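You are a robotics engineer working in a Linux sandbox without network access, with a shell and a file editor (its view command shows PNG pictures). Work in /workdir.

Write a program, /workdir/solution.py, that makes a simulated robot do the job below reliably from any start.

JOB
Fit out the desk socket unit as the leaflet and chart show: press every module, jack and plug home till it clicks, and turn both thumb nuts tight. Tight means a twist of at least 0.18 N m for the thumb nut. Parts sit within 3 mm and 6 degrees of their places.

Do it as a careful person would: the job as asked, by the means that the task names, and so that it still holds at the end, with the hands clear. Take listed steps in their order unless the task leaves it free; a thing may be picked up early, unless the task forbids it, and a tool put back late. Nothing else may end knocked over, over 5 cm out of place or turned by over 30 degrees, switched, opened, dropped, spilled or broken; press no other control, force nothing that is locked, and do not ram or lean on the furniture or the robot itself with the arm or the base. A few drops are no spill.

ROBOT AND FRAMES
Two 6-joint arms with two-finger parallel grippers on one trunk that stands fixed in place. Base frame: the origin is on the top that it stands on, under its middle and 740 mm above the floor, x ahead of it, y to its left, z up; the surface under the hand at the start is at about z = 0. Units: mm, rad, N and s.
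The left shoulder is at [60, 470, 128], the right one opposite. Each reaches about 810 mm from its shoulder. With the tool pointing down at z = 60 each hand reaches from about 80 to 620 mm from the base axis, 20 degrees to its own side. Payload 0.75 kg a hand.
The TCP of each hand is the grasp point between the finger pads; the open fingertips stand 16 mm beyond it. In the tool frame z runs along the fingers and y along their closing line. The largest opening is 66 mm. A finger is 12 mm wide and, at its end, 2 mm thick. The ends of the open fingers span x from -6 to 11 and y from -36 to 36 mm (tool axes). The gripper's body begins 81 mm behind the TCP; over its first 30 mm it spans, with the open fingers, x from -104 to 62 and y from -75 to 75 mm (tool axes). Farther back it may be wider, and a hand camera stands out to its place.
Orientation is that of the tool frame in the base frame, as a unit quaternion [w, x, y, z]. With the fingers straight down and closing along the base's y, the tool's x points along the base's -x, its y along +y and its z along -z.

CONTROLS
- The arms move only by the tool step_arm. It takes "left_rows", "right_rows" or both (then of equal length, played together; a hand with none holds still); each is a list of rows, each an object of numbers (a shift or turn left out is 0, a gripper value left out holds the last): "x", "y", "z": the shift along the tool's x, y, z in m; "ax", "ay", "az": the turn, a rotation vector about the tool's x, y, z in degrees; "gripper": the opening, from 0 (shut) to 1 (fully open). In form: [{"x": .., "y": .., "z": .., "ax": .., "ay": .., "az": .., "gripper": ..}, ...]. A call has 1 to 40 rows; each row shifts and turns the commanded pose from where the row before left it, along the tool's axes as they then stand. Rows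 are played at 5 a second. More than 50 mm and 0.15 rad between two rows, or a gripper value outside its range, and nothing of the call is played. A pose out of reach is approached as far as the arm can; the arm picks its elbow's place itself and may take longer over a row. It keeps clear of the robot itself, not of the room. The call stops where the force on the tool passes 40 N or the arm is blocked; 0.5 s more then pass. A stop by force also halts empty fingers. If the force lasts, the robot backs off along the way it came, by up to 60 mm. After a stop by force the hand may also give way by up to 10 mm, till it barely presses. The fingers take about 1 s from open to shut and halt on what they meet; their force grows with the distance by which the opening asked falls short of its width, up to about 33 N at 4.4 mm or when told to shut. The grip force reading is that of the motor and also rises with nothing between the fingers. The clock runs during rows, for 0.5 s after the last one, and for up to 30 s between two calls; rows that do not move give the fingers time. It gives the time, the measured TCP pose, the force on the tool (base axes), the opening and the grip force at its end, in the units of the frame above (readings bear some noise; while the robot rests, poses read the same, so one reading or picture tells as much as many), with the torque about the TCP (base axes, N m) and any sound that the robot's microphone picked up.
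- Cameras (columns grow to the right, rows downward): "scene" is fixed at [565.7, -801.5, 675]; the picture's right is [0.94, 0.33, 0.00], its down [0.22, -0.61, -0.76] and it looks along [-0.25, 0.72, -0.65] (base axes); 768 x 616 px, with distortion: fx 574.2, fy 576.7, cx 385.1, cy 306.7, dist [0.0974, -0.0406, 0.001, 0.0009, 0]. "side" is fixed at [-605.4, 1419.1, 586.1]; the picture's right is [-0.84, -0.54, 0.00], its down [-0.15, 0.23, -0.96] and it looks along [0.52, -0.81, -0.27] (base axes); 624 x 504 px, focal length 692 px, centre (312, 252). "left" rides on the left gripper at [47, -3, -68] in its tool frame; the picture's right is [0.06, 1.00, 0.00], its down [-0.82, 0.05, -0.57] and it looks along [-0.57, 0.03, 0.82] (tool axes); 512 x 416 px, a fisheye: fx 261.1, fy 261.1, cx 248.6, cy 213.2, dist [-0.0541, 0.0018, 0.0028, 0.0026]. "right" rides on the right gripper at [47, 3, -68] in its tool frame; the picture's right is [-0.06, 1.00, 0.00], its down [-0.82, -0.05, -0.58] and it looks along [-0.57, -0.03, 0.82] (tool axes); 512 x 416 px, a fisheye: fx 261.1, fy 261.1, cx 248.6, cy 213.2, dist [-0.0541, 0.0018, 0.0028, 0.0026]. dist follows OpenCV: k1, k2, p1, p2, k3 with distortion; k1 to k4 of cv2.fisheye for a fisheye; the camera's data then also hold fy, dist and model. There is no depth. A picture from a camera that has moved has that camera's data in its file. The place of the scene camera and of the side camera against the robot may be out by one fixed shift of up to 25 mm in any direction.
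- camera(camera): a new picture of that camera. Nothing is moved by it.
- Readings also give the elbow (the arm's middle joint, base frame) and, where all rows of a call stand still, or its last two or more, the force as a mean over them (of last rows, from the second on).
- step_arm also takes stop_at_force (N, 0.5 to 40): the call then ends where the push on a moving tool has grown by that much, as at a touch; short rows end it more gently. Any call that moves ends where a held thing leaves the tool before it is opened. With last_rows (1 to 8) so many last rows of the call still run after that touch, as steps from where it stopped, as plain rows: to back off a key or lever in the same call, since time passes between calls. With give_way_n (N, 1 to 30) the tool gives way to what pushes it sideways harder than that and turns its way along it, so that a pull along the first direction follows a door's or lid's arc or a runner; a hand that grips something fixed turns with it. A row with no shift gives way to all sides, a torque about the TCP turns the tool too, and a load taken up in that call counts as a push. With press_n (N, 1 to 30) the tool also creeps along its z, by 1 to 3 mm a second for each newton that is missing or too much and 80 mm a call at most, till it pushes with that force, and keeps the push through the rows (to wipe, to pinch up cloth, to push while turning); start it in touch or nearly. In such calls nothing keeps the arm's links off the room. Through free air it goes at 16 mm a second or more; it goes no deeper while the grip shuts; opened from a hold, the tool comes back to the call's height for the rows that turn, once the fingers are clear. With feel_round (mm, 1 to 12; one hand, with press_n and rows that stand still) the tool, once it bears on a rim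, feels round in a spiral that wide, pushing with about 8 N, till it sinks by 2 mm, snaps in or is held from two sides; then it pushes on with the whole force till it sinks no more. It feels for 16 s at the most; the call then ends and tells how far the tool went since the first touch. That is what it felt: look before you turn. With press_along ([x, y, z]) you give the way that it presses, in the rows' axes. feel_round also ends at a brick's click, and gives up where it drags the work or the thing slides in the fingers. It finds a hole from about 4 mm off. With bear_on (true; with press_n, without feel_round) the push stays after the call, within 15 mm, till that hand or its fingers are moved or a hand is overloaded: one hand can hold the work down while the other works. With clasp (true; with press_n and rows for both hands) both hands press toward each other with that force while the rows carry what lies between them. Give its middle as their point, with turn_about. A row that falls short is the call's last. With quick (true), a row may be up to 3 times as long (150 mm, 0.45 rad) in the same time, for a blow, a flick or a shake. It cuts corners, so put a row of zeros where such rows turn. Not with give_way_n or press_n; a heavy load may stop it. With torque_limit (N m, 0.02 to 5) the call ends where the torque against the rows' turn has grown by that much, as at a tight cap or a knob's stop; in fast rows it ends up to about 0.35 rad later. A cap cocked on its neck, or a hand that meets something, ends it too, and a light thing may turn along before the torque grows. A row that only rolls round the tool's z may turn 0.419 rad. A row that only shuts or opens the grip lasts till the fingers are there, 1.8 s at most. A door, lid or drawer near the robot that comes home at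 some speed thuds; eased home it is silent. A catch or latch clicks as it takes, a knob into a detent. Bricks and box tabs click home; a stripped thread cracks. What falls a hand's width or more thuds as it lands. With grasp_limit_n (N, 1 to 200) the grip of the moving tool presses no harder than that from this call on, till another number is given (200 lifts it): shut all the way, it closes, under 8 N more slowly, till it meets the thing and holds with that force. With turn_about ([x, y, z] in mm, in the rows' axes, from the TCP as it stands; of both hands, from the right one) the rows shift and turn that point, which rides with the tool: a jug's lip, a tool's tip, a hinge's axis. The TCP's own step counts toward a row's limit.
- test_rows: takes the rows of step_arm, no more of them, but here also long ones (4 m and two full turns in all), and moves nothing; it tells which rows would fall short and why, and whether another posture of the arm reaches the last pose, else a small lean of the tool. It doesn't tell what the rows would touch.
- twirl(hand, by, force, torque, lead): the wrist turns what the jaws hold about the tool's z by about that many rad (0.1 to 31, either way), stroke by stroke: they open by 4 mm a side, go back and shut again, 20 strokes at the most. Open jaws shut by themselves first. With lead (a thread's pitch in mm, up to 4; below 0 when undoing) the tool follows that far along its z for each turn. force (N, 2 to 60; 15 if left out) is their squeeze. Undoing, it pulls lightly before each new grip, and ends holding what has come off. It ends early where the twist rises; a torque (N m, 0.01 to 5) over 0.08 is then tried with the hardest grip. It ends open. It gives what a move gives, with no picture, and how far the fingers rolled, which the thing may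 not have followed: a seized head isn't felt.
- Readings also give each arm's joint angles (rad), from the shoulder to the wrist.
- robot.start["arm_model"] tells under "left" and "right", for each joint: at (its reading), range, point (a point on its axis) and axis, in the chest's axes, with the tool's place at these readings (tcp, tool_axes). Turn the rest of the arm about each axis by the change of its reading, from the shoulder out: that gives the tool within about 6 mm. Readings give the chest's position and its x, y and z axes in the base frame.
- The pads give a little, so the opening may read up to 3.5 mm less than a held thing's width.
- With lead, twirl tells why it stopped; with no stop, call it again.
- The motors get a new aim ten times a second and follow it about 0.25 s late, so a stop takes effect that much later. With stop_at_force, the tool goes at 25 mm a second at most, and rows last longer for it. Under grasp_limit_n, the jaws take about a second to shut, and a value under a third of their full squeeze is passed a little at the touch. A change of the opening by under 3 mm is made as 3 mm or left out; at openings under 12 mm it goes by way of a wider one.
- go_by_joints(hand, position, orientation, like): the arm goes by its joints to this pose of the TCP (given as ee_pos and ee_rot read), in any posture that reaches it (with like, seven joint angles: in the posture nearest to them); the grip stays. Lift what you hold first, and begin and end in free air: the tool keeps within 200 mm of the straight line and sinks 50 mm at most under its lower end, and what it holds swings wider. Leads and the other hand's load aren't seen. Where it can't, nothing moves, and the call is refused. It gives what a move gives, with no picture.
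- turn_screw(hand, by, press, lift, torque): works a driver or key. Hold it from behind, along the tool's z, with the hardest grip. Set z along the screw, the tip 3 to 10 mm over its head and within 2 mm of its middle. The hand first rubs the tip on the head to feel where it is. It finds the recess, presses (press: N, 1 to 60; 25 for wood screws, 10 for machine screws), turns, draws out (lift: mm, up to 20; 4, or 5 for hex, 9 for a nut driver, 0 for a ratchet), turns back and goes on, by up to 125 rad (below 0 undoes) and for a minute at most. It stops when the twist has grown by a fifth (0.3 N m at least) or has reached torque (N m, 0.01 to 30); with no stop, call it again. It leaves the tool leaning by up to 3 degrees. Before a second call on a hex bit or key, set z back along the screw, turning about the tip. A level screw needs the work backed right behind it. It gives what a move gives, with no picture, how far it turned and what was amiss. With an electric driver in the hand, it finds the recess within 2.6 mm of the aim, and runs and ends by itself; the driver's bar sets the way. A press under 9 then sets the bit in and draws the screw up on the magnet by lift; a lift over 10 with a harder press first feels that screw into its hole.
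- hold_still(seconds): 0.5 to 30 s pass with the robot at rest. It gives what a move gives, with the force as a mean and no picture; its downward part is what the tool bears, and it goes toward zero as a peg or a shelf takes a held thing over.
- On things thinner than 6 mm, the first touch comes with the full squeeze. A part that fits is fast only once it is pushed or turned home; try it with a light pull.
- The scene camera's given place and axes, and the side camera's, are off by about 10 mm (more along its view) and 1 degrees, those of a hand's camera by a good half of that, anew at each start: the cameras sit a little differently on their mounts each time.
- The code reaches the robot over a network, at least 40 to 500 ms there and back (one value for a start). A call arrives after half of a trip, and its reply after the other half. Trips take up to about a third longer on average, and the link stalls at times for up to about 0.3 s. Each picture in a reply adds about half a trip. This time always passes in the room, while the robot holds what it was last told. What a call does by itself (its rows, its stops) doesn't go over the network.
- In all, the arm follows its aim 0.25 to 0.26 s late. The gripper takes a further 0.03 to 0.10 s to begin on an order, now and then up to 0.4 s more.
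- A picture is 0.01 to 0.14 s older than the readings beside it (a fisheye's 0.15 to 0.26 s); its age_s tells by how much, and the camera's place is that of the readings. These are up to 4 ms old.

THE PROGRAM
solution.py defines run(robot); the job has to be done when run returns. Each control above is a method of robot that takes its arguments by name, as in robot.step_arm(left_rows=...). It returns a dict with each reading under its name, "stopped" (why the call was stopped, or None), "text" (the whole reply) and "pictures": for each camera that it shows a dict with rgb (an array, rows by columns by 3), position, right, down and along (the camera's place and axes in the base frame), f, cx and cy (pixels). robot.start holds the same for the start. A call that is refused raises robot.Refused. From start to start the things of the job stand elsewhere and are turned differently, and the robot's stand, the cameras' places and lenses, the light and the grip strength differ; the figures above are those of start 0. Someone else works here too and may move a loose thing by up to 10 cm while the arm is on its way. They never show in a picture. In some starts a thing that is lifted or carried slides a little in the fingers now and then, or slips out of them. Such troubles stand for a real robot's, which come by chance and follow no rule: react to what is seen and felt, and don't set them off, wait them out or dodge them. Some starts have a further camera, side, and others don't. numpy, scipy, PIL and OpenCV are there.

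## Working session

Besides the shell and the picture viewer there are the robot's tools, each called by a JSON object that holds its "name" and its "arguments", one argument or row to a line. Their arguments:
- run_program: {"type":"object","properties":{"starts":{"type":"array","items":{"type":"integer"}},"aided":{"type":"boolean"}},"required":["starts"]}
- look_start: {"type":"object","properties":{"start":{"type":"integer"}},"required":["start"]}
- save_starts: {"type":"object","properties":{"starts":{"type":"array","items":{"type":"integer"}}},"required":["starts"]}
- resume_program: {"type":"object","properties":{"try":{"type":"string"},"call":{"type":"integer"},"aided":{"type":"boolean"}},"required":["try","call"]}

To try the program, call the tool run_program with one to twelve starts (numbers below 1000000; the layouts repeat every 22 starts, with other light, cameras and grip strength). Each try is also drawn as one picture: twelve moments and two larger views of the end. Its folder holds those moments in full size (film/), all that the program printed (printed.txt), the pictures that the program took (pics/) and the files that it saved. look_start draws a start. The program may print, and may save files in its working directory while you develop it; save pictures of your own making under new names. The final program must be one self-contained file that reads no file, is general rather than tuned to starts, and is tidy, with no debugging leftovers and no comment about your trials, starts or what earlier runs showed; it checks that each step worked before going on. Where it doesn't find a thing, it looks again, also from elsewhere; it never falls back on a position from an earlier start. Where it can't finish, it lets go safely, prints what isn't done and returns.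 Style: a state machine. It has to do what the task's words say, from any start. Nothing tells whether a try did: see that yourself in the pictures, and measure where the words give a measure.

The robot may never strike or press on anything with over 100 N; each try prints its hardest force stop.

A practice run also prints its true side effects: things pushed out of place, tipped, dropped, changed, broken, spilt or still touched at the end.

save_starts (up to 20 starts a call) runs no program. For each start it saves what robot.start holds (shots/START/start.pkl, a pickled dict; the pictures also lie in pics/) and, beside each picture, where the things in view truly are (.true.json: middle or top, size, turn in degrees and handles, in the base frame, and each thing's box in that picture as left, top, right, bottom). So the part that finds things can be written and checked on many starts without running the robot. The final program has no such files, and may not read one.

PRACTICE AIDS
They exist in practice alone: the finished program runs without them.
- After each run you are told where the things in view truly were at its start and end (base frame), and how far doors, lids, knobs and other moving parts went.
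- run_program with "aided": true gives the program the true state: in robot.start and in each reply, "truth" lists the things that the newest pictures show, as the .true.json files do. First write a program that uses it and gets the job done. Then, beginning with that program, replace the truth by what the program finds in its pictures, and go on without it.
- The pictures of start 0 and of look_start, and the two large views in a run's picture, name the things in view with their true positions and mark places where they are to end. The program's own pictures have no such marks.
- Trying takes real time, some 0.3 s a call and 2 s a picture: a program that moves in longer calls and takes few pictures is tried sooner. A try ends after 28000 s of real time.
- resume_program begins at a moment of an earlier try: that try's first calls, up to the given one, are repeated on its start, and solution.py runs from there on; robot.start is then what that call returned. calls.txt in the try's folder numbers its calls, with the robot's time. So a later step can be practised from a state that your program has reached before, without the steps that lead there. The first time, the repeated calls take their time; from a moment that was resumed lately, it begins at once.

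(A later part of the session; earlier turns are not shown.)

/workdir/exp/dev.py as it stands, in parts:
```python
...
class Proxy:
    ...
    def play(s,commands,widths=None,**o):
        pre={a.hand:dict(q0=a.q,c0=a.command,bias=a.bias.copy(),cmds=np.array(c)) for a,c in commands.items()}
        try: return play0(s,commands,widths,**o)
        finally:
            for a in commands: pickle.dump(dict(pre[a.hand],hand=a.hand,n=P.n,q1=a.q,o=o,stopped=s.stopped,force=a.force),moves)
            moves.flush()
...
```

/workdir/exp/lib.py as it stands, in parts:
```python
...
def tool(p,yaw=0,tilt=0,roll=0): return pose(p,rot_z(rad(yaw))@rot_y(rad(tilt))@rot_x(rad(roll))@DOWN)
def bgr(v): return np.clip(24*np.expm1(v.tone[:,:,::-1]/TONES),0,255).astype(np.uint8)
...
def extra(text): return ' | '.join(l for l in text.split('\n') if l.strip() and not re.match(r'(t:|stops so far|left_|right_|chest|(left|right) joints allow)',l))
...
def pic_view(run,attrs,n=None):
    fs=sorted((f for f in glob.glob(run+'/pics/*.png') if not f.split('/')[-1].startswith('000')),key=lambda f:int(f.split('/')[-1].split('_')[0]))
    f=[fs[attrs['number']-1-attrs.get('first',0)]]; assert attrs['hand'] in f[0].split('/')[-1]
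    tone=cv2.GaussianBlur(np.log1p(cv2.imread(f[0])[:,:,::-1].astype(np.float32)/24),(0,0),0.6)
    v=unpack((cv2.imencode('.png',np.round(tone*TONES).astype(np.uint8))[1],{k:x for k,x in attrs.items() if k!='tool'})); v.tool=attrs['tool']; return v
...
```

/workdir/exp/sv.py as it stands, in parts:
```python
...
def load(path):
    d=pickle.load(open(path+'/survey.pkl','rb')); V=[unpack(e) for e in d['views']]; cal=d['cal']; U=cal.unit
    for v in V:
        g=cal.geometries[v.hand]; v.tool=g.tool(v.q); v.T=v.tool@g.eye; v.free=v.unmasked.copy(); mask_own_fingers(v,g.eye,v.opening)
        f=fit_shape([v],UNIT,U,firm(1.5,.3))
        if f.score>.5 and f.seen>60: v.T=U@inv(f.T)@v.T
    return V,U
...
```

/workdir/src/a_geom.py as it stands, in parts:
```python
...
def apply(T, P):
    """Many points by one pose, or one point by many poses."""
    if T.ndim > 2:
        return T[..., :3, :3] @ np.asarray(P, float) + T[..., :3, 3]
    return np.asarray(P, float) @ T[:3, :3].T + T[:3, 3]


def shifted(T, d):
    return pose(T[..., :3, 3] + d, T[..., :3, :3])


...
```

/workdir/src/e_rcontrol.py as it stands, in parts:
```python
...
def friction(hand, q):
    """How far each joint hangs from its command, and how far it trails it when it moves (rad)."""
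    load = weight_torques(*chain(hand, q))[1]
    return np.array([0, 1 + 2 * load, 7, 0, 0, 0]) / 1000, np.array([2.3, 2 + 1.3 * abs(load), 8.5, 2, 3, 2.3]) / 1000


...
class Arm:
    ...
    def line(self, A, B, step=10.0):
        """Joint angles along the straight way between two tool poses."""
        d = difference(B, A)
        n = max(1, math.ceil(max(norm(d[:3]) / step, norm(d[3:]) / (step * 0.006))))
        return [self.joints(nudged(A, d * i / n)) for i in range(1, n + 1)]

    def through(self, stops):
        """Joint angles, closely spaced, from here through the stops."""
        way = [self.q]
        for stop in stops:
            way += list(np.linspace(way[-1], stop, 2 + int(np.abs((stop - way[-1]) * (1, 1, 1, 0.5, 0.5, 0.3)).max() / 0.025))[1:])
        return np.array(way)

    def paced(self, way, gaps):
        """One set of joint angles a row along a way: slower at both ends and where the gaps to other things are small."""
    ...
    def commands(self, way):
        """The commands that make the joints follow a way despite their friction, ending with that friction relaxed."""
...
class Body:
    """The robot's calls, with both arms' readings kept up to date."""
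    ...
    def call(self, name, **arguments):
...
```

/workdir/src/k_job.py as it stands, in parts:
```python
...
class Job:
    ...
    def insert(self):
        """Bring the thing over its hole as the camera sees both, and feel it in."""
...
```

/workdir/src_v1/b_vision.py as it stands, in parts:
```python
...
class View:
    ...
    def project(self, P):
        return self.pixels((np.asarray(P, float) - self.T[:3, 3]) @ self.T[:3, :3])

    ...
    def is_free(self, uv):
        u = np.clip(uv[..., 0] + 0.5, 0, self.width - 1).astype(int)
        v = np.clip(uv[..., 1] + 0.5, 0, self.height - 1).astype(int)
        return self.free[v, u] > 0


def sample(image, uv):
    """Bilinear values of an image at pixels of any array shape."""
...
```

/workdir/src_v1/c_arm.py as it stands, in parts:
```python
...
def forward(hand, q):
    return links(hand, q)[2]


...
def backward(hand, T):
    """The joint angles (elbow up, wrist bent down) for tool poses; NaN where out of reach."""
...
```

```bash
cd /workdir; cut -c1-260 runs/029_start0/log.txt
```

```text
start left mid-hang [ 1.  1.  6.  0. -6. -3.] half [ 3. 10.  7.  3.  1.  3.] hang [12.  7.] trail [9. 8.] load [5.7 4.3 0. ]
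start right mid-hang [  0. -13.  31.   1. -21.  -3.] half [ 6. 14. -7. -1. -6.  2.] hang [20.  7.] trail [14.  8.] load [9.4 3.9 0. ]
(300, 150, 200) left mid-hang [ 0.  1.  3.  0. -4. -4.] half [ 3. 13.  5.  2. -1.  2.] hang [15.  7.] trail [11.  8.] load [6.8 4.3 0. ]
(300, 150, 200) right mid-hang [  1.   1.   7.   2. -12.  -6.] half [3. 9. 8. 0. 3. 3.] hang [15.  7.] trail [11.  8.] load [6.8 4.3 0. ]
(440, 165, 150) left mid-hang [ 1.  1.  0.  1. -2. -4.] half [3. 9. 4. 1. 0. 0.] hang [19.  7.] trail [14.  8.] load [8.9 4.3 0.1]
(440, 165, 150) right mid-hang [ 1.  3. -4.  0. -4. -5.] half [ 3. 10.  4.  2. -1.  2.] hang [19.  7.] trail [14.  8.] load [8.9 4.3 0.1]
(250, 450, 130) left mid-hang [ 1.  3.  3.  0. -5. -3.] half [ 1.  6.  6.  2.  0. -2.] hang [5. 7.] trail [4. 8.] load [1.9 4.1 0.1]
(250, 450, 130) right mid-hang [ -3.  12.   6.   7. -17. -10.] half [3. 5. 7. 2. 2. 2.] hang [5. 7.] trail [5. 8.] load [1.9 4.1 0.1]
(180, 150, 130) left mid-hang [ 2.  1.  3. -1. -4. -1.] half [2. 8. 7. 1. 1. 0.] hang [12.  7.] trail [9. 8.] load [5.5 4.  0. ]
(180, 150, 130) right mid-hang [ -3.   3.   5.   1. -12.  -4.] half [ 3. 10.  5.  1.  1.  2.] hang [12.  7.] trail [9. 8.] load [5.5 4.  0. ]
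(430, 450, 150) left mid-hang [-1. -1.  2.  3. -6. -5.] half [0. 9. 6. 3. 3. 1.] hang [13.  7.] trail [10.  8.] load [6.2 4.2 0.1]
(430, 450, 150) right mid-hang [  2.  10.   2.   3. -13.  -2.] half [ 1.  9.  8.  4.  2. -1.] hang [13.  7.] trail [10.  8.] load [6.2 4.2 0.1]
(300, 300, 300) left mid-hang [-1. -5.  9.  1. -5. -2.] half [ 2. 10.  4.  4.  0.  2.] hang [10.  7.] trail [8. 8.] load [4.3 4.2 0.1]
(300, 300, 300) right mid-hang [ -1.  -3.  13.   0. -14.  -5.] half [5. 8. 9. 3. 5. 3.] hang [10.  7.] trail [8. 8.] load [4.3 4.3 0.1]
ref left mid-hang [ 1. -0.  4. -1. -4. -3.] half [ 1.  9.  7.  1.  2. -0.] hang [7. 7.] trail [6. 8.] load [3.  4.2 0.1]
ref right mid-hang [ -3.   9.   4.   4. -15. -10.] half [ 3.  9.  4.  1. -3.  4.] hang [7. 7.] trail [6. 8.] load [3.  4.2 0.1]
GBJ  [278.3 380.9 145.4]
GBJ  [ 279.  -381.1  145. ]
gbj left mid-hang [ 1. -1.  2.  0. -2. -2.] half [ 1.  8.  5.  2. -0. -1.] hang [7. 7.] trail [6. 8.] load [3.  4.1 0.1]
gbj right mid-hang [ 0. -2.  0.  1.  2. -1.] half [ 0.  4.  7.  1.  2. -3.] hang [7. 7.] trail [6. 8.] load [3.  4.1 0.1]
gbj2 left mid-hang [ 1. -2. -0. -2.  5. -3.] half [2. 9. 6. 4. 1. 0.] hang [7. 7.] trail [6. 8.] load [3.  4.1 0.1]
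gbj2 right mid-hang [-1.  0. -0.  0.  2. -1.] half [ 2. 11.  4.  3.  1.  2.] hang [7. 7.] trail [6. 8.] load [3.  4.1 0.1]
PRESS air 
PRESS air 
press air left mid-hang [  1. -15.  -5.   5.  -5.   2.] half [ 0. 10.  5.  2. -1. -2.] hang [7. 7.] trail [6. 8.] load [3.  4.1 0.1]
press air right mid-hang [  3. -13.  -4.   3.  -7.   3.] half [ 2.  6.  7.  2.  2. -0.] hang [7. 7.] trail [6. 8.] load [3.  4.1 0.1]
ref left mid-hang [ -1. -12.  -5.  10.  -5.  -2.] half [ 2.  9.  6. -2.  1.  2.] hang [6. 7.] trail [6. 8.] load [2.7 4.1 0.1]
ref right mid-hang [  1.  -9.  -3.   4. -12.  -5.] half [1. 8. 7. 4. 3. 0.] hang [6. 7.] trail [6. 8.] load [2.7 4.1 0.1]
PRESS2 air 
press2 air left mid-hang [ 2. -8. -7. -3. -2. -0.] half [3. 6. 8. 2. 2. 0.] hang [6. 7.] trail [6. 8.] load [2.7 4.1 0.1]
press2 air right mid-hang [ -1. -13.  -8.   4.  -3.  -2.] half [-1.  7.  9.  4.  4. -4.] hang [6. 7.] trail [6. 8.] load [2.7 4.1 0.1]
GBJ  [279.2 420.4 128.1]
GBJ  [ 278.6 -420.1  127.6]
gbj left mid-hang [-3.  3.  1. -0. -1. -2.] half [ 1.  9.  5.  2. -1.  0.] hang [7. 7.] trail [6. 8.] load [2.8 4.  0.1]
gbj right mid-hang [-1. -1.  1.  1. -1. -4.] half [-0.  5.  9.  2.  4. -3.] hang [6. 7.] trail [6. 8.] load [2.7 4.1 0.1]
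PRESS table  [np.float64(36.900000000000034)] [array([-1., -4., 11.])]
after left mid-hang [ -6.   5.   3.  -3.  -7. -10.] half [ 1.  6.  7.  3.  1. -3.] hang [9. 7.] trail [7. 8.] load [3.8 3.6 0.1]
PRESS table the right tool went since the first touch: [0.5, 0.2, 0.1] [np.float64(16.59999999999995)] [array([ 3. ,  0. , 10.5])]
after right mid-hang [-7. -1.  4. -5. -0. 10.] half [3. 7. 7. 1. 2. 1.] hang [9. 7.] trail [7. 8.] load [3.9 3.4 0.1]
PRESS table  [np.float64(37.50000000000003), np.float64(16.699999999999918)] [array([-1. , -4.1, 10.9]), array([-0.5, -0.4, 12.7])]
after left mid-hang [ -8.   2.   4.  -2.  -5. -14.] half [-0.  8.  6.  4.  1. -3.] hang [9. 7.] trail [7. 8.] load [3.8 3.6 0.1]
after right mid-hang [-3. -2.  1.  3. -3. -1.] half [ 1.  6.  6.  2. -1. -1.] hang [9. 7.] trail [7. 8.] load [3.9 3.4 0.1]
PRESS table  [np.float64(37.69999999999985), np.float64(16.60000000000001)] [array([-0.6, -4.5, 10.3]), array([0.7, 0.1, 8.1])]
after left mid-hang [-10.   2.   7.   4.  -9. -12.] half [ 2.  9.  3.  3. -2.  2.] hang [9. 7.] trail [7. 8.] load [3.8 3.6 0.1]
after right mid-hang [ 1. -0. -1.  2.  0.  2.] half [2. 8. 5. 5. 1. 3.] hang [9. 7.] trail [7. 8.] load [4.  3.4 0.1]
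```

```bash
cd /workdir; sed -n '14,24p' runs/029_start0/calls.txt | cut -c1-150; ls runs/029_start0/film | head -20; python - <<'E'
import cv2,glob
f=sorted(glob.glob('/workdir/runs/029_start0/film/*'))
print(f)
im=cv2.imread(f[-1]); print(im.shape)
cv2.imwrite('/workdir/v/a.png',cv2.resize(im,None,fx=700/im.shape[1],fy=700/im.shape[1],interpolation=cv2.INTER_AREA))
E
```

```text
14 43.4 s step_arm
15 47.4 s step_arm
16 50.5 s step_arm
17 53.5 s step_arm
18 56.8 s step_arm
19 59.8 s step_arm
20 62.8 s step_arm
21 65.5 s step_arm
22 68.5 s step_arm
23 71.5 s step_arm
24 72.8 s go_by_joints
00_0s.png
01_12s.png
02_31s.png
03_43s.png
04_57s.png
05_68s.png
06_86s.png
07_97s.png
08_111s.png
09_129s.png
10_173s.png
11_195s.png
['/workdir/runs/029_start0/film/00_0s.png', '/workdir/runs/029_start0/film/01_12s.png', '/workdir/runs/029_start0/film/02_31s.png', '/workdir/runs/029_start0/film/03_43s.png', '/workdir/runs/029_start0/film/04_57s.png', '/workdir/runs/029_start0/film/05_68s.png', '/workdir/runs/029_start0/film/06_86s.png', '/workdir/runs/029_start0/film/07_97s.png', '/workdir/runs/029_start0/film/08_111s.png', '/workdir/runs/029_start0/film/09_129s.png', '/workdir/runs/029_start0/film/10_173s.png', '/workdir/runs/029_start0/film/11_195s.png']
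(400, 640, 3)
```

View /workdir/v/a.png

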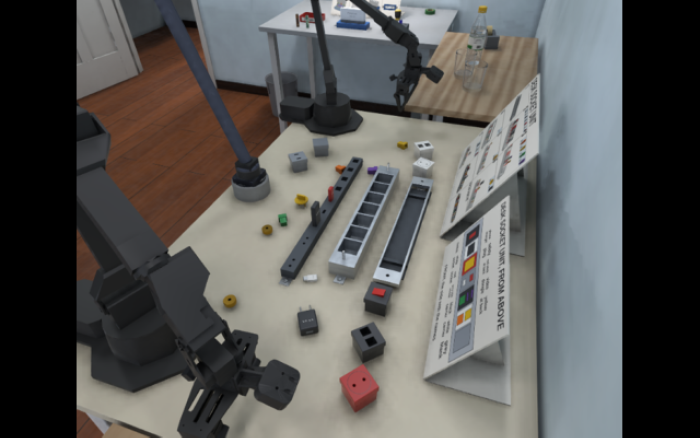

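```bash
cd /workdir; python - <<'E'
import json,glob,numpy as np
P=[]
for s in range(22):
    for f in glob.glob(f'shots/{s}/pics/*scene*.true.json'):
        d=json.load(open(f)); L=d if isinstance(d,list) else d.get('things',d)
        for t in L:
            P.append((t.get('middle') or t.get('top'))+[s])
P=np.array(P); print(len(P),P.min(0),P.max(0)); print(np.sort(P[:,1])[:8],np.sort(P[:,1])[-8:],np.sort(P[:,0])[:8],np.sort(P[:,0])[-8:])
E
cat > solution.py <<'E'
import sys; sys.path.insert(0,'/workdir/exp')
import lib
from lib import *
from scipy.spatial.transform import Rotation as Ro
def run(robot):
    b=Body(robot); out=open('log.txt','w')
    def P(*a): print(*a,file=out,flush=True)
    arms=list(b.arms.values())
    def anchor(a):
        c=a.q-friction(a.hand,a.q)[0]; T=forward(a.hand,c); x,y,z,w=Ro.from_matrix(T[:3,:3]).as_quat(); b.text=''; p0=a.tool[:3,3]; f0=a.force
        try: b.call('go_by_joints',hand=a.hand,position=T[:3,3].tolist(),orientation=[w,x,y,z],like=np.insert(a.q,2,0).tolist())
        except Trouble as e: P('REFUSED',e); return
        P('GBJ',extra(b.text),re.findall(r't: [\d.]+',b.text)[:1],'moved',a.tool[:3,3]-p0,f0,a.force); a.command=c; a.bias[:]=0
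    def centre(tag,which=arms):
        qs=[]; c={a:a.command.copy() for a in which}; d=np.array([12,-25,-30,12,12,12])/1000
        for s in (1,-1):
            b.play({a:[c[a]+s*d*k for k in (.5,1,1,.8,.6,.4,.2,.1,0,0)] for a in which}); qs.append({a:a.q for a in which})
        for a in which:
            hang,trail=friction(a.hand,a.q)
            P(tag,a.hand,'mid-hang',(((qs[0][a]+qs[1][a])/2-c[a]-hang)*1000).round(),'hang',(hang*1000).round()[1:3])
    def go(a,T):
        w=a.through([backward(a.hand,T)]); b.play({a:a.commands(a.paced(w,np.full(len(w),24.)))})
    def up(a,zs=(10,20,30,35)): b.play({a:[backward(a.hand,shifted(forward(a.hand,a.command),EZ*z)) for z in zs]})
    for a in arms: anchor(a)
    centre('start')
    a=arms[0]
    for p,opt,an in (((250,400,45),{},1),((250,400,45),dict(feel_round=3),1),((250,400,45),dict(feel_round=3),0),((345,160,70),dict(feel_round=3),1),((345,160,70),dict(feel_round=3),0),((345,160,70),dict(feel_round=3),0)):
        go(a,tool((p[0],p[1],130),90)); anchor(a); go(a,tool(p,90))
        b.play({a:[a.command]*(3 if opt else 25)},press_n=15,**opt); P('PRESS',opt,extra(b.text),a.tool[:3,3],a.force)
        if an: anchor(a)
        else: a.bias[:]=0
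        p0=a.tool[:3,3]; up(a); P('  up',a.tool[:3,3]-p0); centre('after',[a])
    go(a,tool((250,400,130))); anchor(a); go(a,tool((250,400,45)))
    b.play({a:[backward(a.hand,tool((250,400,z))) for z in range(40,-10,-3)]},stop_at_force=8); P('STOP',extra(b.text),a.tool[:3,3],a.force); a.bias[:]=0; up(a); centre('after stop',[a])
E
```

```text
Traceback (most recent call last):
  File "<stdin>", line 7, in <module>
TypeError: unsupported operand type(s) for +: 'NoneType' and 'list'
```

{"name": "run_program", "arguments": {
  "starts": [0],
  "aided": true
}}

```text
start 0: the program ran to its end; ended at 212 s after 56 calls; force stops 1, the hardest at 42 N; side effects: none; picture: runs/030_start0/film.png
truly, at the start (base frame, mm): top frame middle [445.0, -15.0, 17.0], turned -90.0 degrees; switch module middle [444.0, -270.0, 24.0], turned -92.0 degrees; socket module middle [434.0, 233.0, 21.0], turned 162.0 degrees; socket module middle [464.0, -457.0, 21.0], turned 51.0 degrees; charging module middle [73.0, 151.0, 21.0], turned -139.0 degrees; jack carrier middle [453.0, -371.0, 21.0], turned -135.0 degrees; jack carrier middle [415.0, 333.0, 21.0], turned 125.0 degrees; blank module middle [104.0, 253.0, 21.0], turned -152.0 degrees; network jack middle [339.0, 371.0, 9.0], turned 66.0 degrees; video jack middle [292.0, 197.0, 9.0], turned 101.0 degrees; network jack middle [198.0, 174.0, 9.0], turned 64.0 degrees; audio jack middle [142.0, -95.0, 9.0], turned -145.0 degrees; memory stick middle [235.0, 5.0, 40.0], turned -90.0 degrees; receiver dongle middle [283.0, -248.0, 4.0], turned 116.0 degrees; video dongle middle [235.0, -95.0, 50.0], turned -90.0 degrees; phone charger middle [322.0, -352.0, 12.0], turned 32.0 degrees
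truly, at the end (base frame, mm): top frame middle [445.0, -15.0, 17.0], turned -90.0 degrees; switch module middle [444.0, -270.0, 24.0], turned -92.0 degrees; socket module middle [434.0, 233.0, 21.0], turned 162.0 degrees; socket module middle [464.0, -457.0, 21.0], turned 51.0 degrees; charging module middle [73.0, 151.0, 21.0], turned -139.0 degrees; jack carrier middle [453.0, -371.0, 21.0], turned -135.0 degrees; jack carrier middle [415.0, 333.0, 21.0], turned 125.0 degrees; blank module middle [104.0, 253.0, 21.0], turned -152.0 degrees; network jack middle [339.0, 371.0, 9.0], turned 66.0 degrees; video jack middle [292.0, 197.0, 9.0], turned 101.0 degrees; network jack middle [198.0, 174.0, 9.0], turned 64.0 degrees; audio jack middle [142.0, -95.0, 9.0], turned -145.0 degrees; memory stick middle [235.0, 5.0, 40.0], turned -90.0 degrees; receiver dongle middle [283.0, -248.0, 4.0], turned 116.0 degrees; video dongle middle [235.0, -95.0, 50.0], turned -90.0 degrees; phone charger middle [322.0, -352.0, 12.0], turned 32.0 degrees
```

```bash
cd /workdir; cut -c1-230 runs/030_start0/log.txt; grep -B1 go_by runs/030_start0/calls.txt | head -40 | tr '\n' ';'
```

```text
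GBJ  ['t: 1.1'] moved [ 0.2 -0.1 -0.1] [-0.6 -0.6  0.1] [ 0.9 -0.3  0.5]
GBJ  ['t: 2.3'] moved [-0.  0. -0.] [2.6 4.9 3. ] [-1.2 -1.5 -0.4]
start left mid-hang [ 1.  2.  1. -2.  0. -1.] hang [12.  7.]
start right mid-hang [ 0. -4.  4.  2. -2.  0.] hang [20.  7.]
GBJ  ['t: 14.1'] moved [ 0.   0.  -0.1] [1.8 0.  0.6] [ 0.6 -0.3 -0.4]
PRESS {} stopped in row 12 (left hand): the force on the tool passed its limit at 42 N (the readings are from after the stop); the commanded pose is now the measured one [253.3 397.9  17.1] [-0.7 -0.2  9.1]
GBJ  ['t: 20.8'] moved [0. 0. 0.] [-0.7 -0.2  9.1] [-0.2  0.   2. ]
  up [-1.4  0.6 31.6]
after left mid-hang [ 1. -1.  1.  1. -0. -2.] hang [6. 7.]
GBJ  ['t: 32.1'] moved [ 0.1 -0.   0. ] [-0.1  0.3 -0.8] [0.3 0.1 0.3]
PRESS {'feel_round': 3} the left tool went since the first touch: [-4.6, 1.0, 0.0] [248.9 399.9  16.7] [-6.2  0.6 12.5]
GBJ  ['t: 56.4'] moved [ 0.  -0.   0.1] [-6.2  0.6 12.5] [-0.5  0.8  1.4]
  up [-2.1  1.  31.8]
after left mid-hang [-5. -1.  1.  4. -0. -7.] hang [6. 7.]
GBJ  ['t: 67.9'] moved [-0.   0.   0.1] [-0.4 -0.2 -0.9] [-0.1  0.2  0.6]
PRESS {'feel_round': 3} the left tool went since the first touch: [-5.2, -11.1, 0.0] [247.7 388.1  16.8] [-2.6  2.4 18.7]
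  up [-4.7  2.4 26.4]
after left mid-hang [  3.  -1.   6.  -4. -13.  17.] hang [6. 7.]
GBJ  ['t: 97.3'] moved [0.  0.  0.1] [-1.1 -0.3 -1.1] [ 0.5 -0.1 -0.2]
PRESS {'feel_round': 3} the left tool went since the first touch: [-0.8, 1.0, 0.0] [345.9 159.5  57.2] [ 1.9 -6.1  7.6]
GBJ  ['t: 119.7'] moved [0.1 0.1 0.1] [ 1.9 -6.1  7.6] [0.1 0.1 0.8]
  up [-1.3  1.5 26.4]
after left mid-hang [-2. -1.  4.  3. -3. -3.] hang [16.  7.]
GBJ  ['t: 131.0'] moved [-0.2 -0.  -0. ] [ 0.8 -2.5  0. ] [ 0.3 -0.7 -0.9]
PRESS {'feel_round': 3} the left tool went since the first touch: [-0.1, 0.3, 0.1] [347.  158.9  57. ] [-2.  -0.9  6.7]
  up [-0.7  5.7 18.2]
after left mid-hang [-8.  5. -6. -5.  2. -3.] hang [16.  7.]
GBJ  ['t: 163.5'] moved [ 0.1 -0.3  0.1] [ 1.8 -0.9  0. ] [ 1.5 -2.6  0.7]
PRESS {'feel_round': 3} the left tool went since the first touch: [-0.7, 0.9, -0.1] [347.1 159.8  57.2] [ 1.9 -7.2  7.1]
  up [-0.4 11.9 16.7]
after left mid-hang [-16.  -3.  10. -13.   3. -31.] hang [16.  7.]
GBJ  ['t: 197.9'] moved [0.1 0.  0. ] [-0.9  0.   0.1] [-0.1 -0.3  0.1]
STOP stopped in row 11 (left hand): the force on the tool changed by as much as was asked; the commanded pose now lies on the row's line, as far along as the tool got [248.2 400.1  17.7] [ 0.2 -0.3  2.9]
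after stop left mid-hang [ 3. -4. -6. -6.  5. 10.] hang [6. 7.]
1 1.1 s go_by_joints;2 2.3 s go_by_joints;--;5 12.8 s step_arm;6 14.1 s go_by_joints;--;8 19.6 s step_arm;9 20.8 s go_by_joints;--;13 30.9 s step_arm;14 32.1 s go_by_joints;--;16 55.2 s step_arm;17 56.4 s go_by_joints;--;21 66.7 s step_arm;22 67.9 s go_by_joints;--;28 96.1 s step_arm;29 97.3 s go_by_joints;--;31 118.4 s step_arm;32 119.7 s go_by_joints;--;36 129.7 s step_arm;37 131.0 s go_by_joints;--;43 162.2 s step_arm;44 163.5 s go_by_joints;--;50 196.8 s step_arm;51 197.9 s go_by_joints;
```

```bash
cd /workdir; df -h /workdir | tail -1; du -sh runs; free -m | head -2; python - <<'E'
import json,glob,numpy as np
P=[]
for s in range(22):
    for f in glob.glob(f'shots/{s}/pics/*scene*.true.json'):
        d=json.load(open(f))
        if s==0: print(str(d)[:300])
        L=d if isinstance(d,list) else d.get('things',d)
        for t in L:
            k=[k for k in t if k.startswith('middle')]
            if k: P.append(list(t[k[0]])+[s])
P=np.array(P); print(len(P),P.min(0),P.max(0)); print(np.sort(P[:,1])[:8],np.sort(P[:,1])[-8:],np.sort(P[:,0])[:8],np.sort(P[:,0])[-8:])
E
cat src/b_vision.py | sed -n 1,140p
```

```text
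/dev/vda        252G  2.8G   79G   4% /
1.1G	runs
               total        used        free      shared  buff/cache   available
Mem:            3984         341        3673          13         188        3643
{'time_s': 0.0, 'things': [{'name': 'top frame', 'centre': [445.0, -15.0, 17.0], 'size': [406.0, 58.0, 10.0], 'yaw': -90.0, 'tilt': 0, 'foot_top_z': [12.0, 22.0], 'box': [417, 248, 503, 404]}, {'name': 'switch module', 'centre': [444.0, -270.0, 24.0], 'size': [47.0, 47.0, 48.0], 'yaw': -92.0, 'tilt'


# ---------------------------------------------------------------- pictures

TONES = 100
FAINT = 0.045


class View:
    """One picture, in logarithmic tones, with its lens. T is the camera's pose (x right, y down, z along)."""

    def __init__(self, picture):
        self.height, self.width = picture["rgb"].shape[:2]
        self.focal = np.array([picture["f"], picture.get("fy", picture["f"])], float)
        self.centre = np.array([picture["cx"], picture["cy"]], float)
        self.dist = np.array(picture.get("dist", np.zeros(5)), float)
        self.fisheye = picture.get("model") == "fisheye"
        u, _, vt = np.linalg.svd(np.array([picture["right"], picture["down"], picture["along"]], float).T)
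        self.T = pose(picture["position"], u @ vt)
        tone = cv2.GaussianBlur(np.log1p(picture["rgb"].astype(np.float32) / 24), (0, 0), 0.6)
        self.tone = np.round(tone * TONES).astype(np.uint8)
        self.maps = None
        self.free = np.zeros((self.height, self.width), np.uint8)
        self.free[3:-3, 3:-3] = 1
        if self.fisheye:
            y, x = np.ogrid[:self.height, :self.width]
            self.free[np.hypot(x - self.centre[0], y - self.centre[1]) > 262] = 0

    def pixels(self, P):
        """Pixels of points given in the camera's axes."""
        k = self.dist
        if self.fisheye:
            r = np.hypot(P[..., 0], P[..., 1]) + 1e-9
            t = np.arctan2(r, P[..., 2])
            s = np.minimum(t * t, 2.0)
            xy = P[..., :2] * (t * (1 + s * (k[0] + s * (k[1] + s * (k[2] + s * k[3])))) / r)[..., None]
        else:
            xy = P[..., :2] / np.maximum(P[..., 2:], 1.0)
            x, y = xy[..., 0], xy[..., 1]
            s = np.minimum(x * x + y * y, 1.2)
            gain = 1 + s * (k[0] + s * (k[1] + s * k[4]))
            xy = np.stack([x * gain + 2 * k[2] * x * y + k[3] * (s + 2 * x * x),
                           y * gain + 2 * k[3] * x * y + k[2] * (s + 2 * y * y)], -1)
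        return xy * self.focal + self.centre

    def project(self, P):
        return self.pixels((np.asarray(P, float) - self.T[:3, 3]) @ self.T[:3, :3])

    def rays(self, uv):
        """Unit rays through pixels, in the outer axes."""
        uv = np.asarray(uv, float).reshape(-1, 1, 2)
        K = np.array([[self.focal[0], 0, self.centre[0]], [0, self.focal[1], self.centre[1]], [0, 0, 1]])
        undo = cv2.fisheye.undistortPoints if self.fisheye else cv2.undistortPoints
        xy = undo(uv, K, self.dist).reshape(-1, 2)
        return unit(np.c_[xy, np.ones(len(xy))]) @ self.T[:3, :3].T

    def on_plane(self, uv, z):
        d = self.rays(uv)
        return self.T[:3, 3] + d * ((z - self.T[2, 3]) / np.minimum(d[:, 2], -1e-3))[:, None]

    def is_free(self, uv):
        u = np.clip(uv[..., 0] + 0.5, 0, self.width - 1).astype(int)
        v = np.clip(uv[..., 1] + 0.5, 0, self.height - 1).astype(int)
        return self.free[v, u] > 0


def sample(image, uv):
    """Bilinear values of an image at pixels of any array shape."""
    flat = np.asarray(uv, np.float32).reshape(-1, 2)
    n = len(flat)
    padded = np.zeros((-(-max(n, 1) // 256) * 256, 2), np.float32)
    padded[:n] = flat
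    out = cv2.remap(image, padded.reshape(-1, 256, 2), None, cv2.INTER_LINEAR, borderMode=cv2.BORDER_REPLICATE)
    return out.reshape(len(padded), -1)[:n].reshape(uv.shape[:-1] + image.shape[2:]).astype(np.float32)


# ---------------------------------------------------------------- shapes

SHARP, CONTOUR, CREASE = range(3)


def box_corners(boxes):
    return np.stack([boxes[:, pick, (0, 1, 2)] for pick in np.ndindex(2, 2, 2)], 1)


class Shape:
    """A rigid thing: points on its edges for finding it, and boxes that fill it.

    A sharp edge shows when either of its faces does, a contour when just one does, a crease when both do."""

    def __init__(self, pitch):
        self.pitch = pitch
        self.rows, self.boxes, self.cores = [], [], []
        self.face, self.marked, self.rocker = None, None, False

    def edge(self, a, b, n1, n2=None, weight=1.0, style=SHARP):
        a, b = np.array(a, float), np.array(b, float)
        n = max(1, round(norm(b - a) / self.pitch))
        for i in range(n):
            self.rows.append(np.r_[a + (b - a) * (i + 0.5) / n, unit(b - a), n1, n1 if n2 is None else n2, weight, style])

    def solid(self, lo, hi, inset=0.2):
        self.boxes.append(np.array([lo, hi], float))
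        self.cores.append(self.boxes[-1] + [[inset], [-inset]])

    def box(self, lo, hi, skip=(), solid=True, radius=0.0, weight=1.0):
        """A box with its twelve edges, less those of the faces named in skip (as "-z")."""
        corners = np.array([lo, hi], float) + [[radius], [-radius]]
        for axis in range(3):
            i, j = [k for k in range(3) if k != axis]
            for si, sj in ((0, 0), (0, 1), (1, 0), (1, 1)):
                if "-+"[si] + "xyz"[i] in skip or "-+"[sj] + "xyz"[j] in skip:
                    continue
                ends = corners.copy()
                ends[:, i], ends[:, j] = corners[si, i], corners[sj, j]
                n1, n2 = np.eye(3)[i] * (2 * si - 1), np.eye(3)[j] * (2 * sj - 1)
                if not radius:
                    self.edge(*ends, n1, n2, weight)
                    continue
                fan = [n1 * math.cos(a) + n2 * math.sin(a) for a in np.linspace(0, math.pi / 2, 7)]
                for k in (1, 3, 5):
                    self.edge(*(ends + radius * fan[k]), fan[k - 1], fan[k + 1], weight, CONTOUR)
                self.edge(*(ends + radius * fan[3]), n1, n2, weight * 0.3, CREASE)
        if solid:
            self.solid(lo, hi, 0.2 + 0.33 * radius)

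    def block(self, sx, sy, z0, z1, **options):
        self.box((-sx / 2, -sy / 2, z0), (sx / 2, sy / 2, z1), **options)

    def outline(self, points, normal, weight=1.0):
        for a, b in zip(points, np.roll(points, -1, axis=0)):
            self.edge(a, b, normal, weight=weight)

    def rectangle(self, x, y, z, sx, sy, weight=1.0, up=1):
        self.outline([(x + i * sx / 2, y + j * sy / 2, z) for i, j in ((-1, -1), (1, -1), (1, 1), (-1, 1))], EZ * up, weight)

    def circle(self, x, y, z, diameter, weight=1.0, up=1, rim=False):
        n = max(12, round(math.pi * diameter / self.pitch))
        for a in (np.arange(n) + 0.5) * 2 * math.pi / n:
            out = rot_z(a)[:, 0]Traceback (most recent call last):
  File "<stdin>", line 11, in <module>
    return umr_minimum(a, axis, None, out, keepdims, initial, where)
ValueError: zero-size array to reduction operation minimum which has no identity
```

```bash
cd /workdir; python - <<'E'
import json,glob,numpy as np
P=[]
for s in range(22):
    for f in glob.glob(f'shots/{s}/pics/*scene*.true.json'):
        for t in json.load(open(f))['things']: P.append(t['centre']+[s])
P=np.array(P); print(len(P),P.min(0),P.max(0)); print(np.sort(P[:,1])[:8],np.sort(P[:,1])[-8:],np.sort(P[:,0])[:8],np.sort(P[:,0])[-8:])
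E
python - <<'E'
import cv2,glob,numpy as np
ims=[]
for s in (3,9,14,20):
    im=cv2.imread(glob.glob(f'/workdir/shots/{s}/pics/*scene.png')[0]); ims.append(cv2.resize(im,None,fx=.6,fy=.6,interpolation=cv2.INTER_AREA))
cv2.imwrite('/workdir/v/a.png',np.vstack([np.hstack(ims[:2]),np.hstack(ims[2:])]))
E
```

```text
352 [   7. -565.    4.    0.] [509. 481.  50.  21.]
[-565. -541. -518. -514. -508. -505. -496. -473.] [434. 439. 451. 457. 460. 461. 462. 481.] [ 7.  8. 13. 18. 34. 35. 42. 45.] [482. 483. 488. 488. 499. 501. 508. 509.]
```

View /workdir/v/a.png

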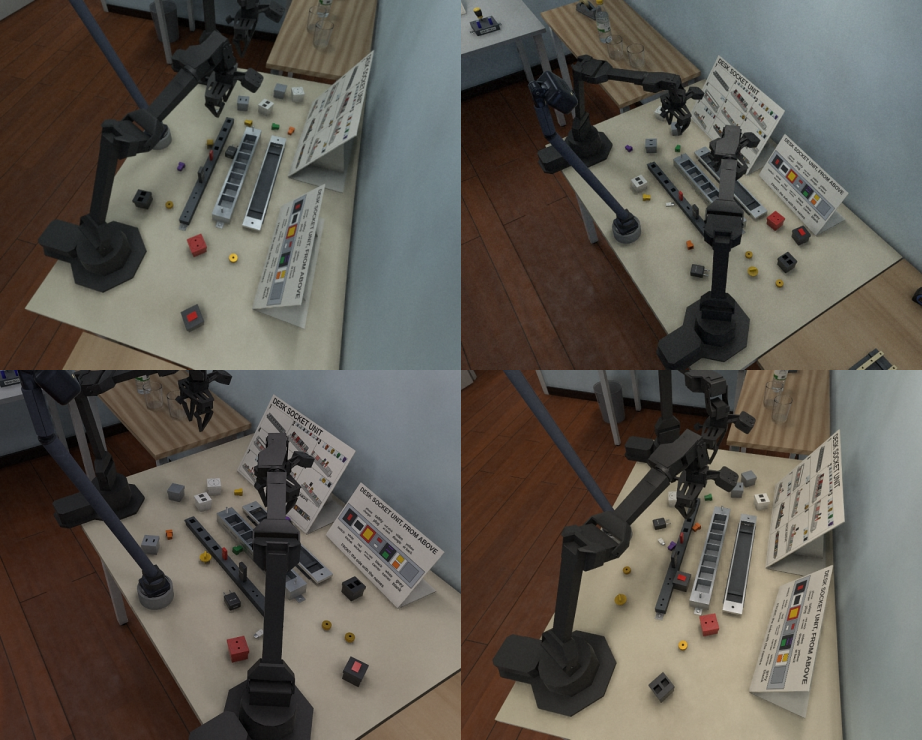

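```bash
cd /workdir; python - <<'E'
import sys; sys.path.insert(0,'/workdir/exp')
from lib import *
import json
P=[]
for s in range(22):
    for f in glob.glob(f'shots/{s}/pics/*scene*.true.json'):
        L=json.load(open(f))['things']; fr=[t for t in L if t['name']=='top frame'][0]['centre']
        for t in L: P.append(np.array(t['centre'])-(fr[0]-100,fr[1],0))
P=np.array(P); print(P.min(0),P.max(0))
ims=[]
for run in ('runs/028_start8','runs/028_start3'):
    w=pickle.load(open(run+'/wide.pkl','rb')); print(w['unit'][:3,3]); acc=0; tot=1e-9
    X,Y=np.meshgrid(np.arange(350,-450,-2.),np.arange(800,-800,-2.),indexing='ij'); G=apply(w['unit'],np.stack([X,Y,X*0],-1))
    for a in w['views']:
        v=pic_view(run,a); uv=v.project(G); d=norm(G-v.T[:3,3],axis=2); wt=(v.is_free(uv)*(200/d)**8)[...,None]
        acc=acc+sample(bgr(v),uv)*wt; tot=tot+wt
    im=(255*(acc/tot/255)**.7).astype(np.uint8).copy()
    for y in range(-700,701,100): cv2.line(im,((800-y)//2,0),((800-y)//2,12),(0,0,255)); cv2.putText(im,str(y),((800-y)//2-12,24),0,.35,(0,0,255))
    for x in range(-400,301,100): cv2.line(im,(0,(350-x)//2),(12,(350-x)//2),(0,0,255)); cv2.putText(im,str(x),(14,(350-x)//2+4),0,.35,(0,0,255))
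    ims.append(im)
cv2.imwrite('v/a.png',np.vstack(ims))
E
```

```text
[-337. -503.    4.] [164. 477.  50.]
[342.37 -12.51   0.  ]
[354.88 -61.08   0.  ]
```

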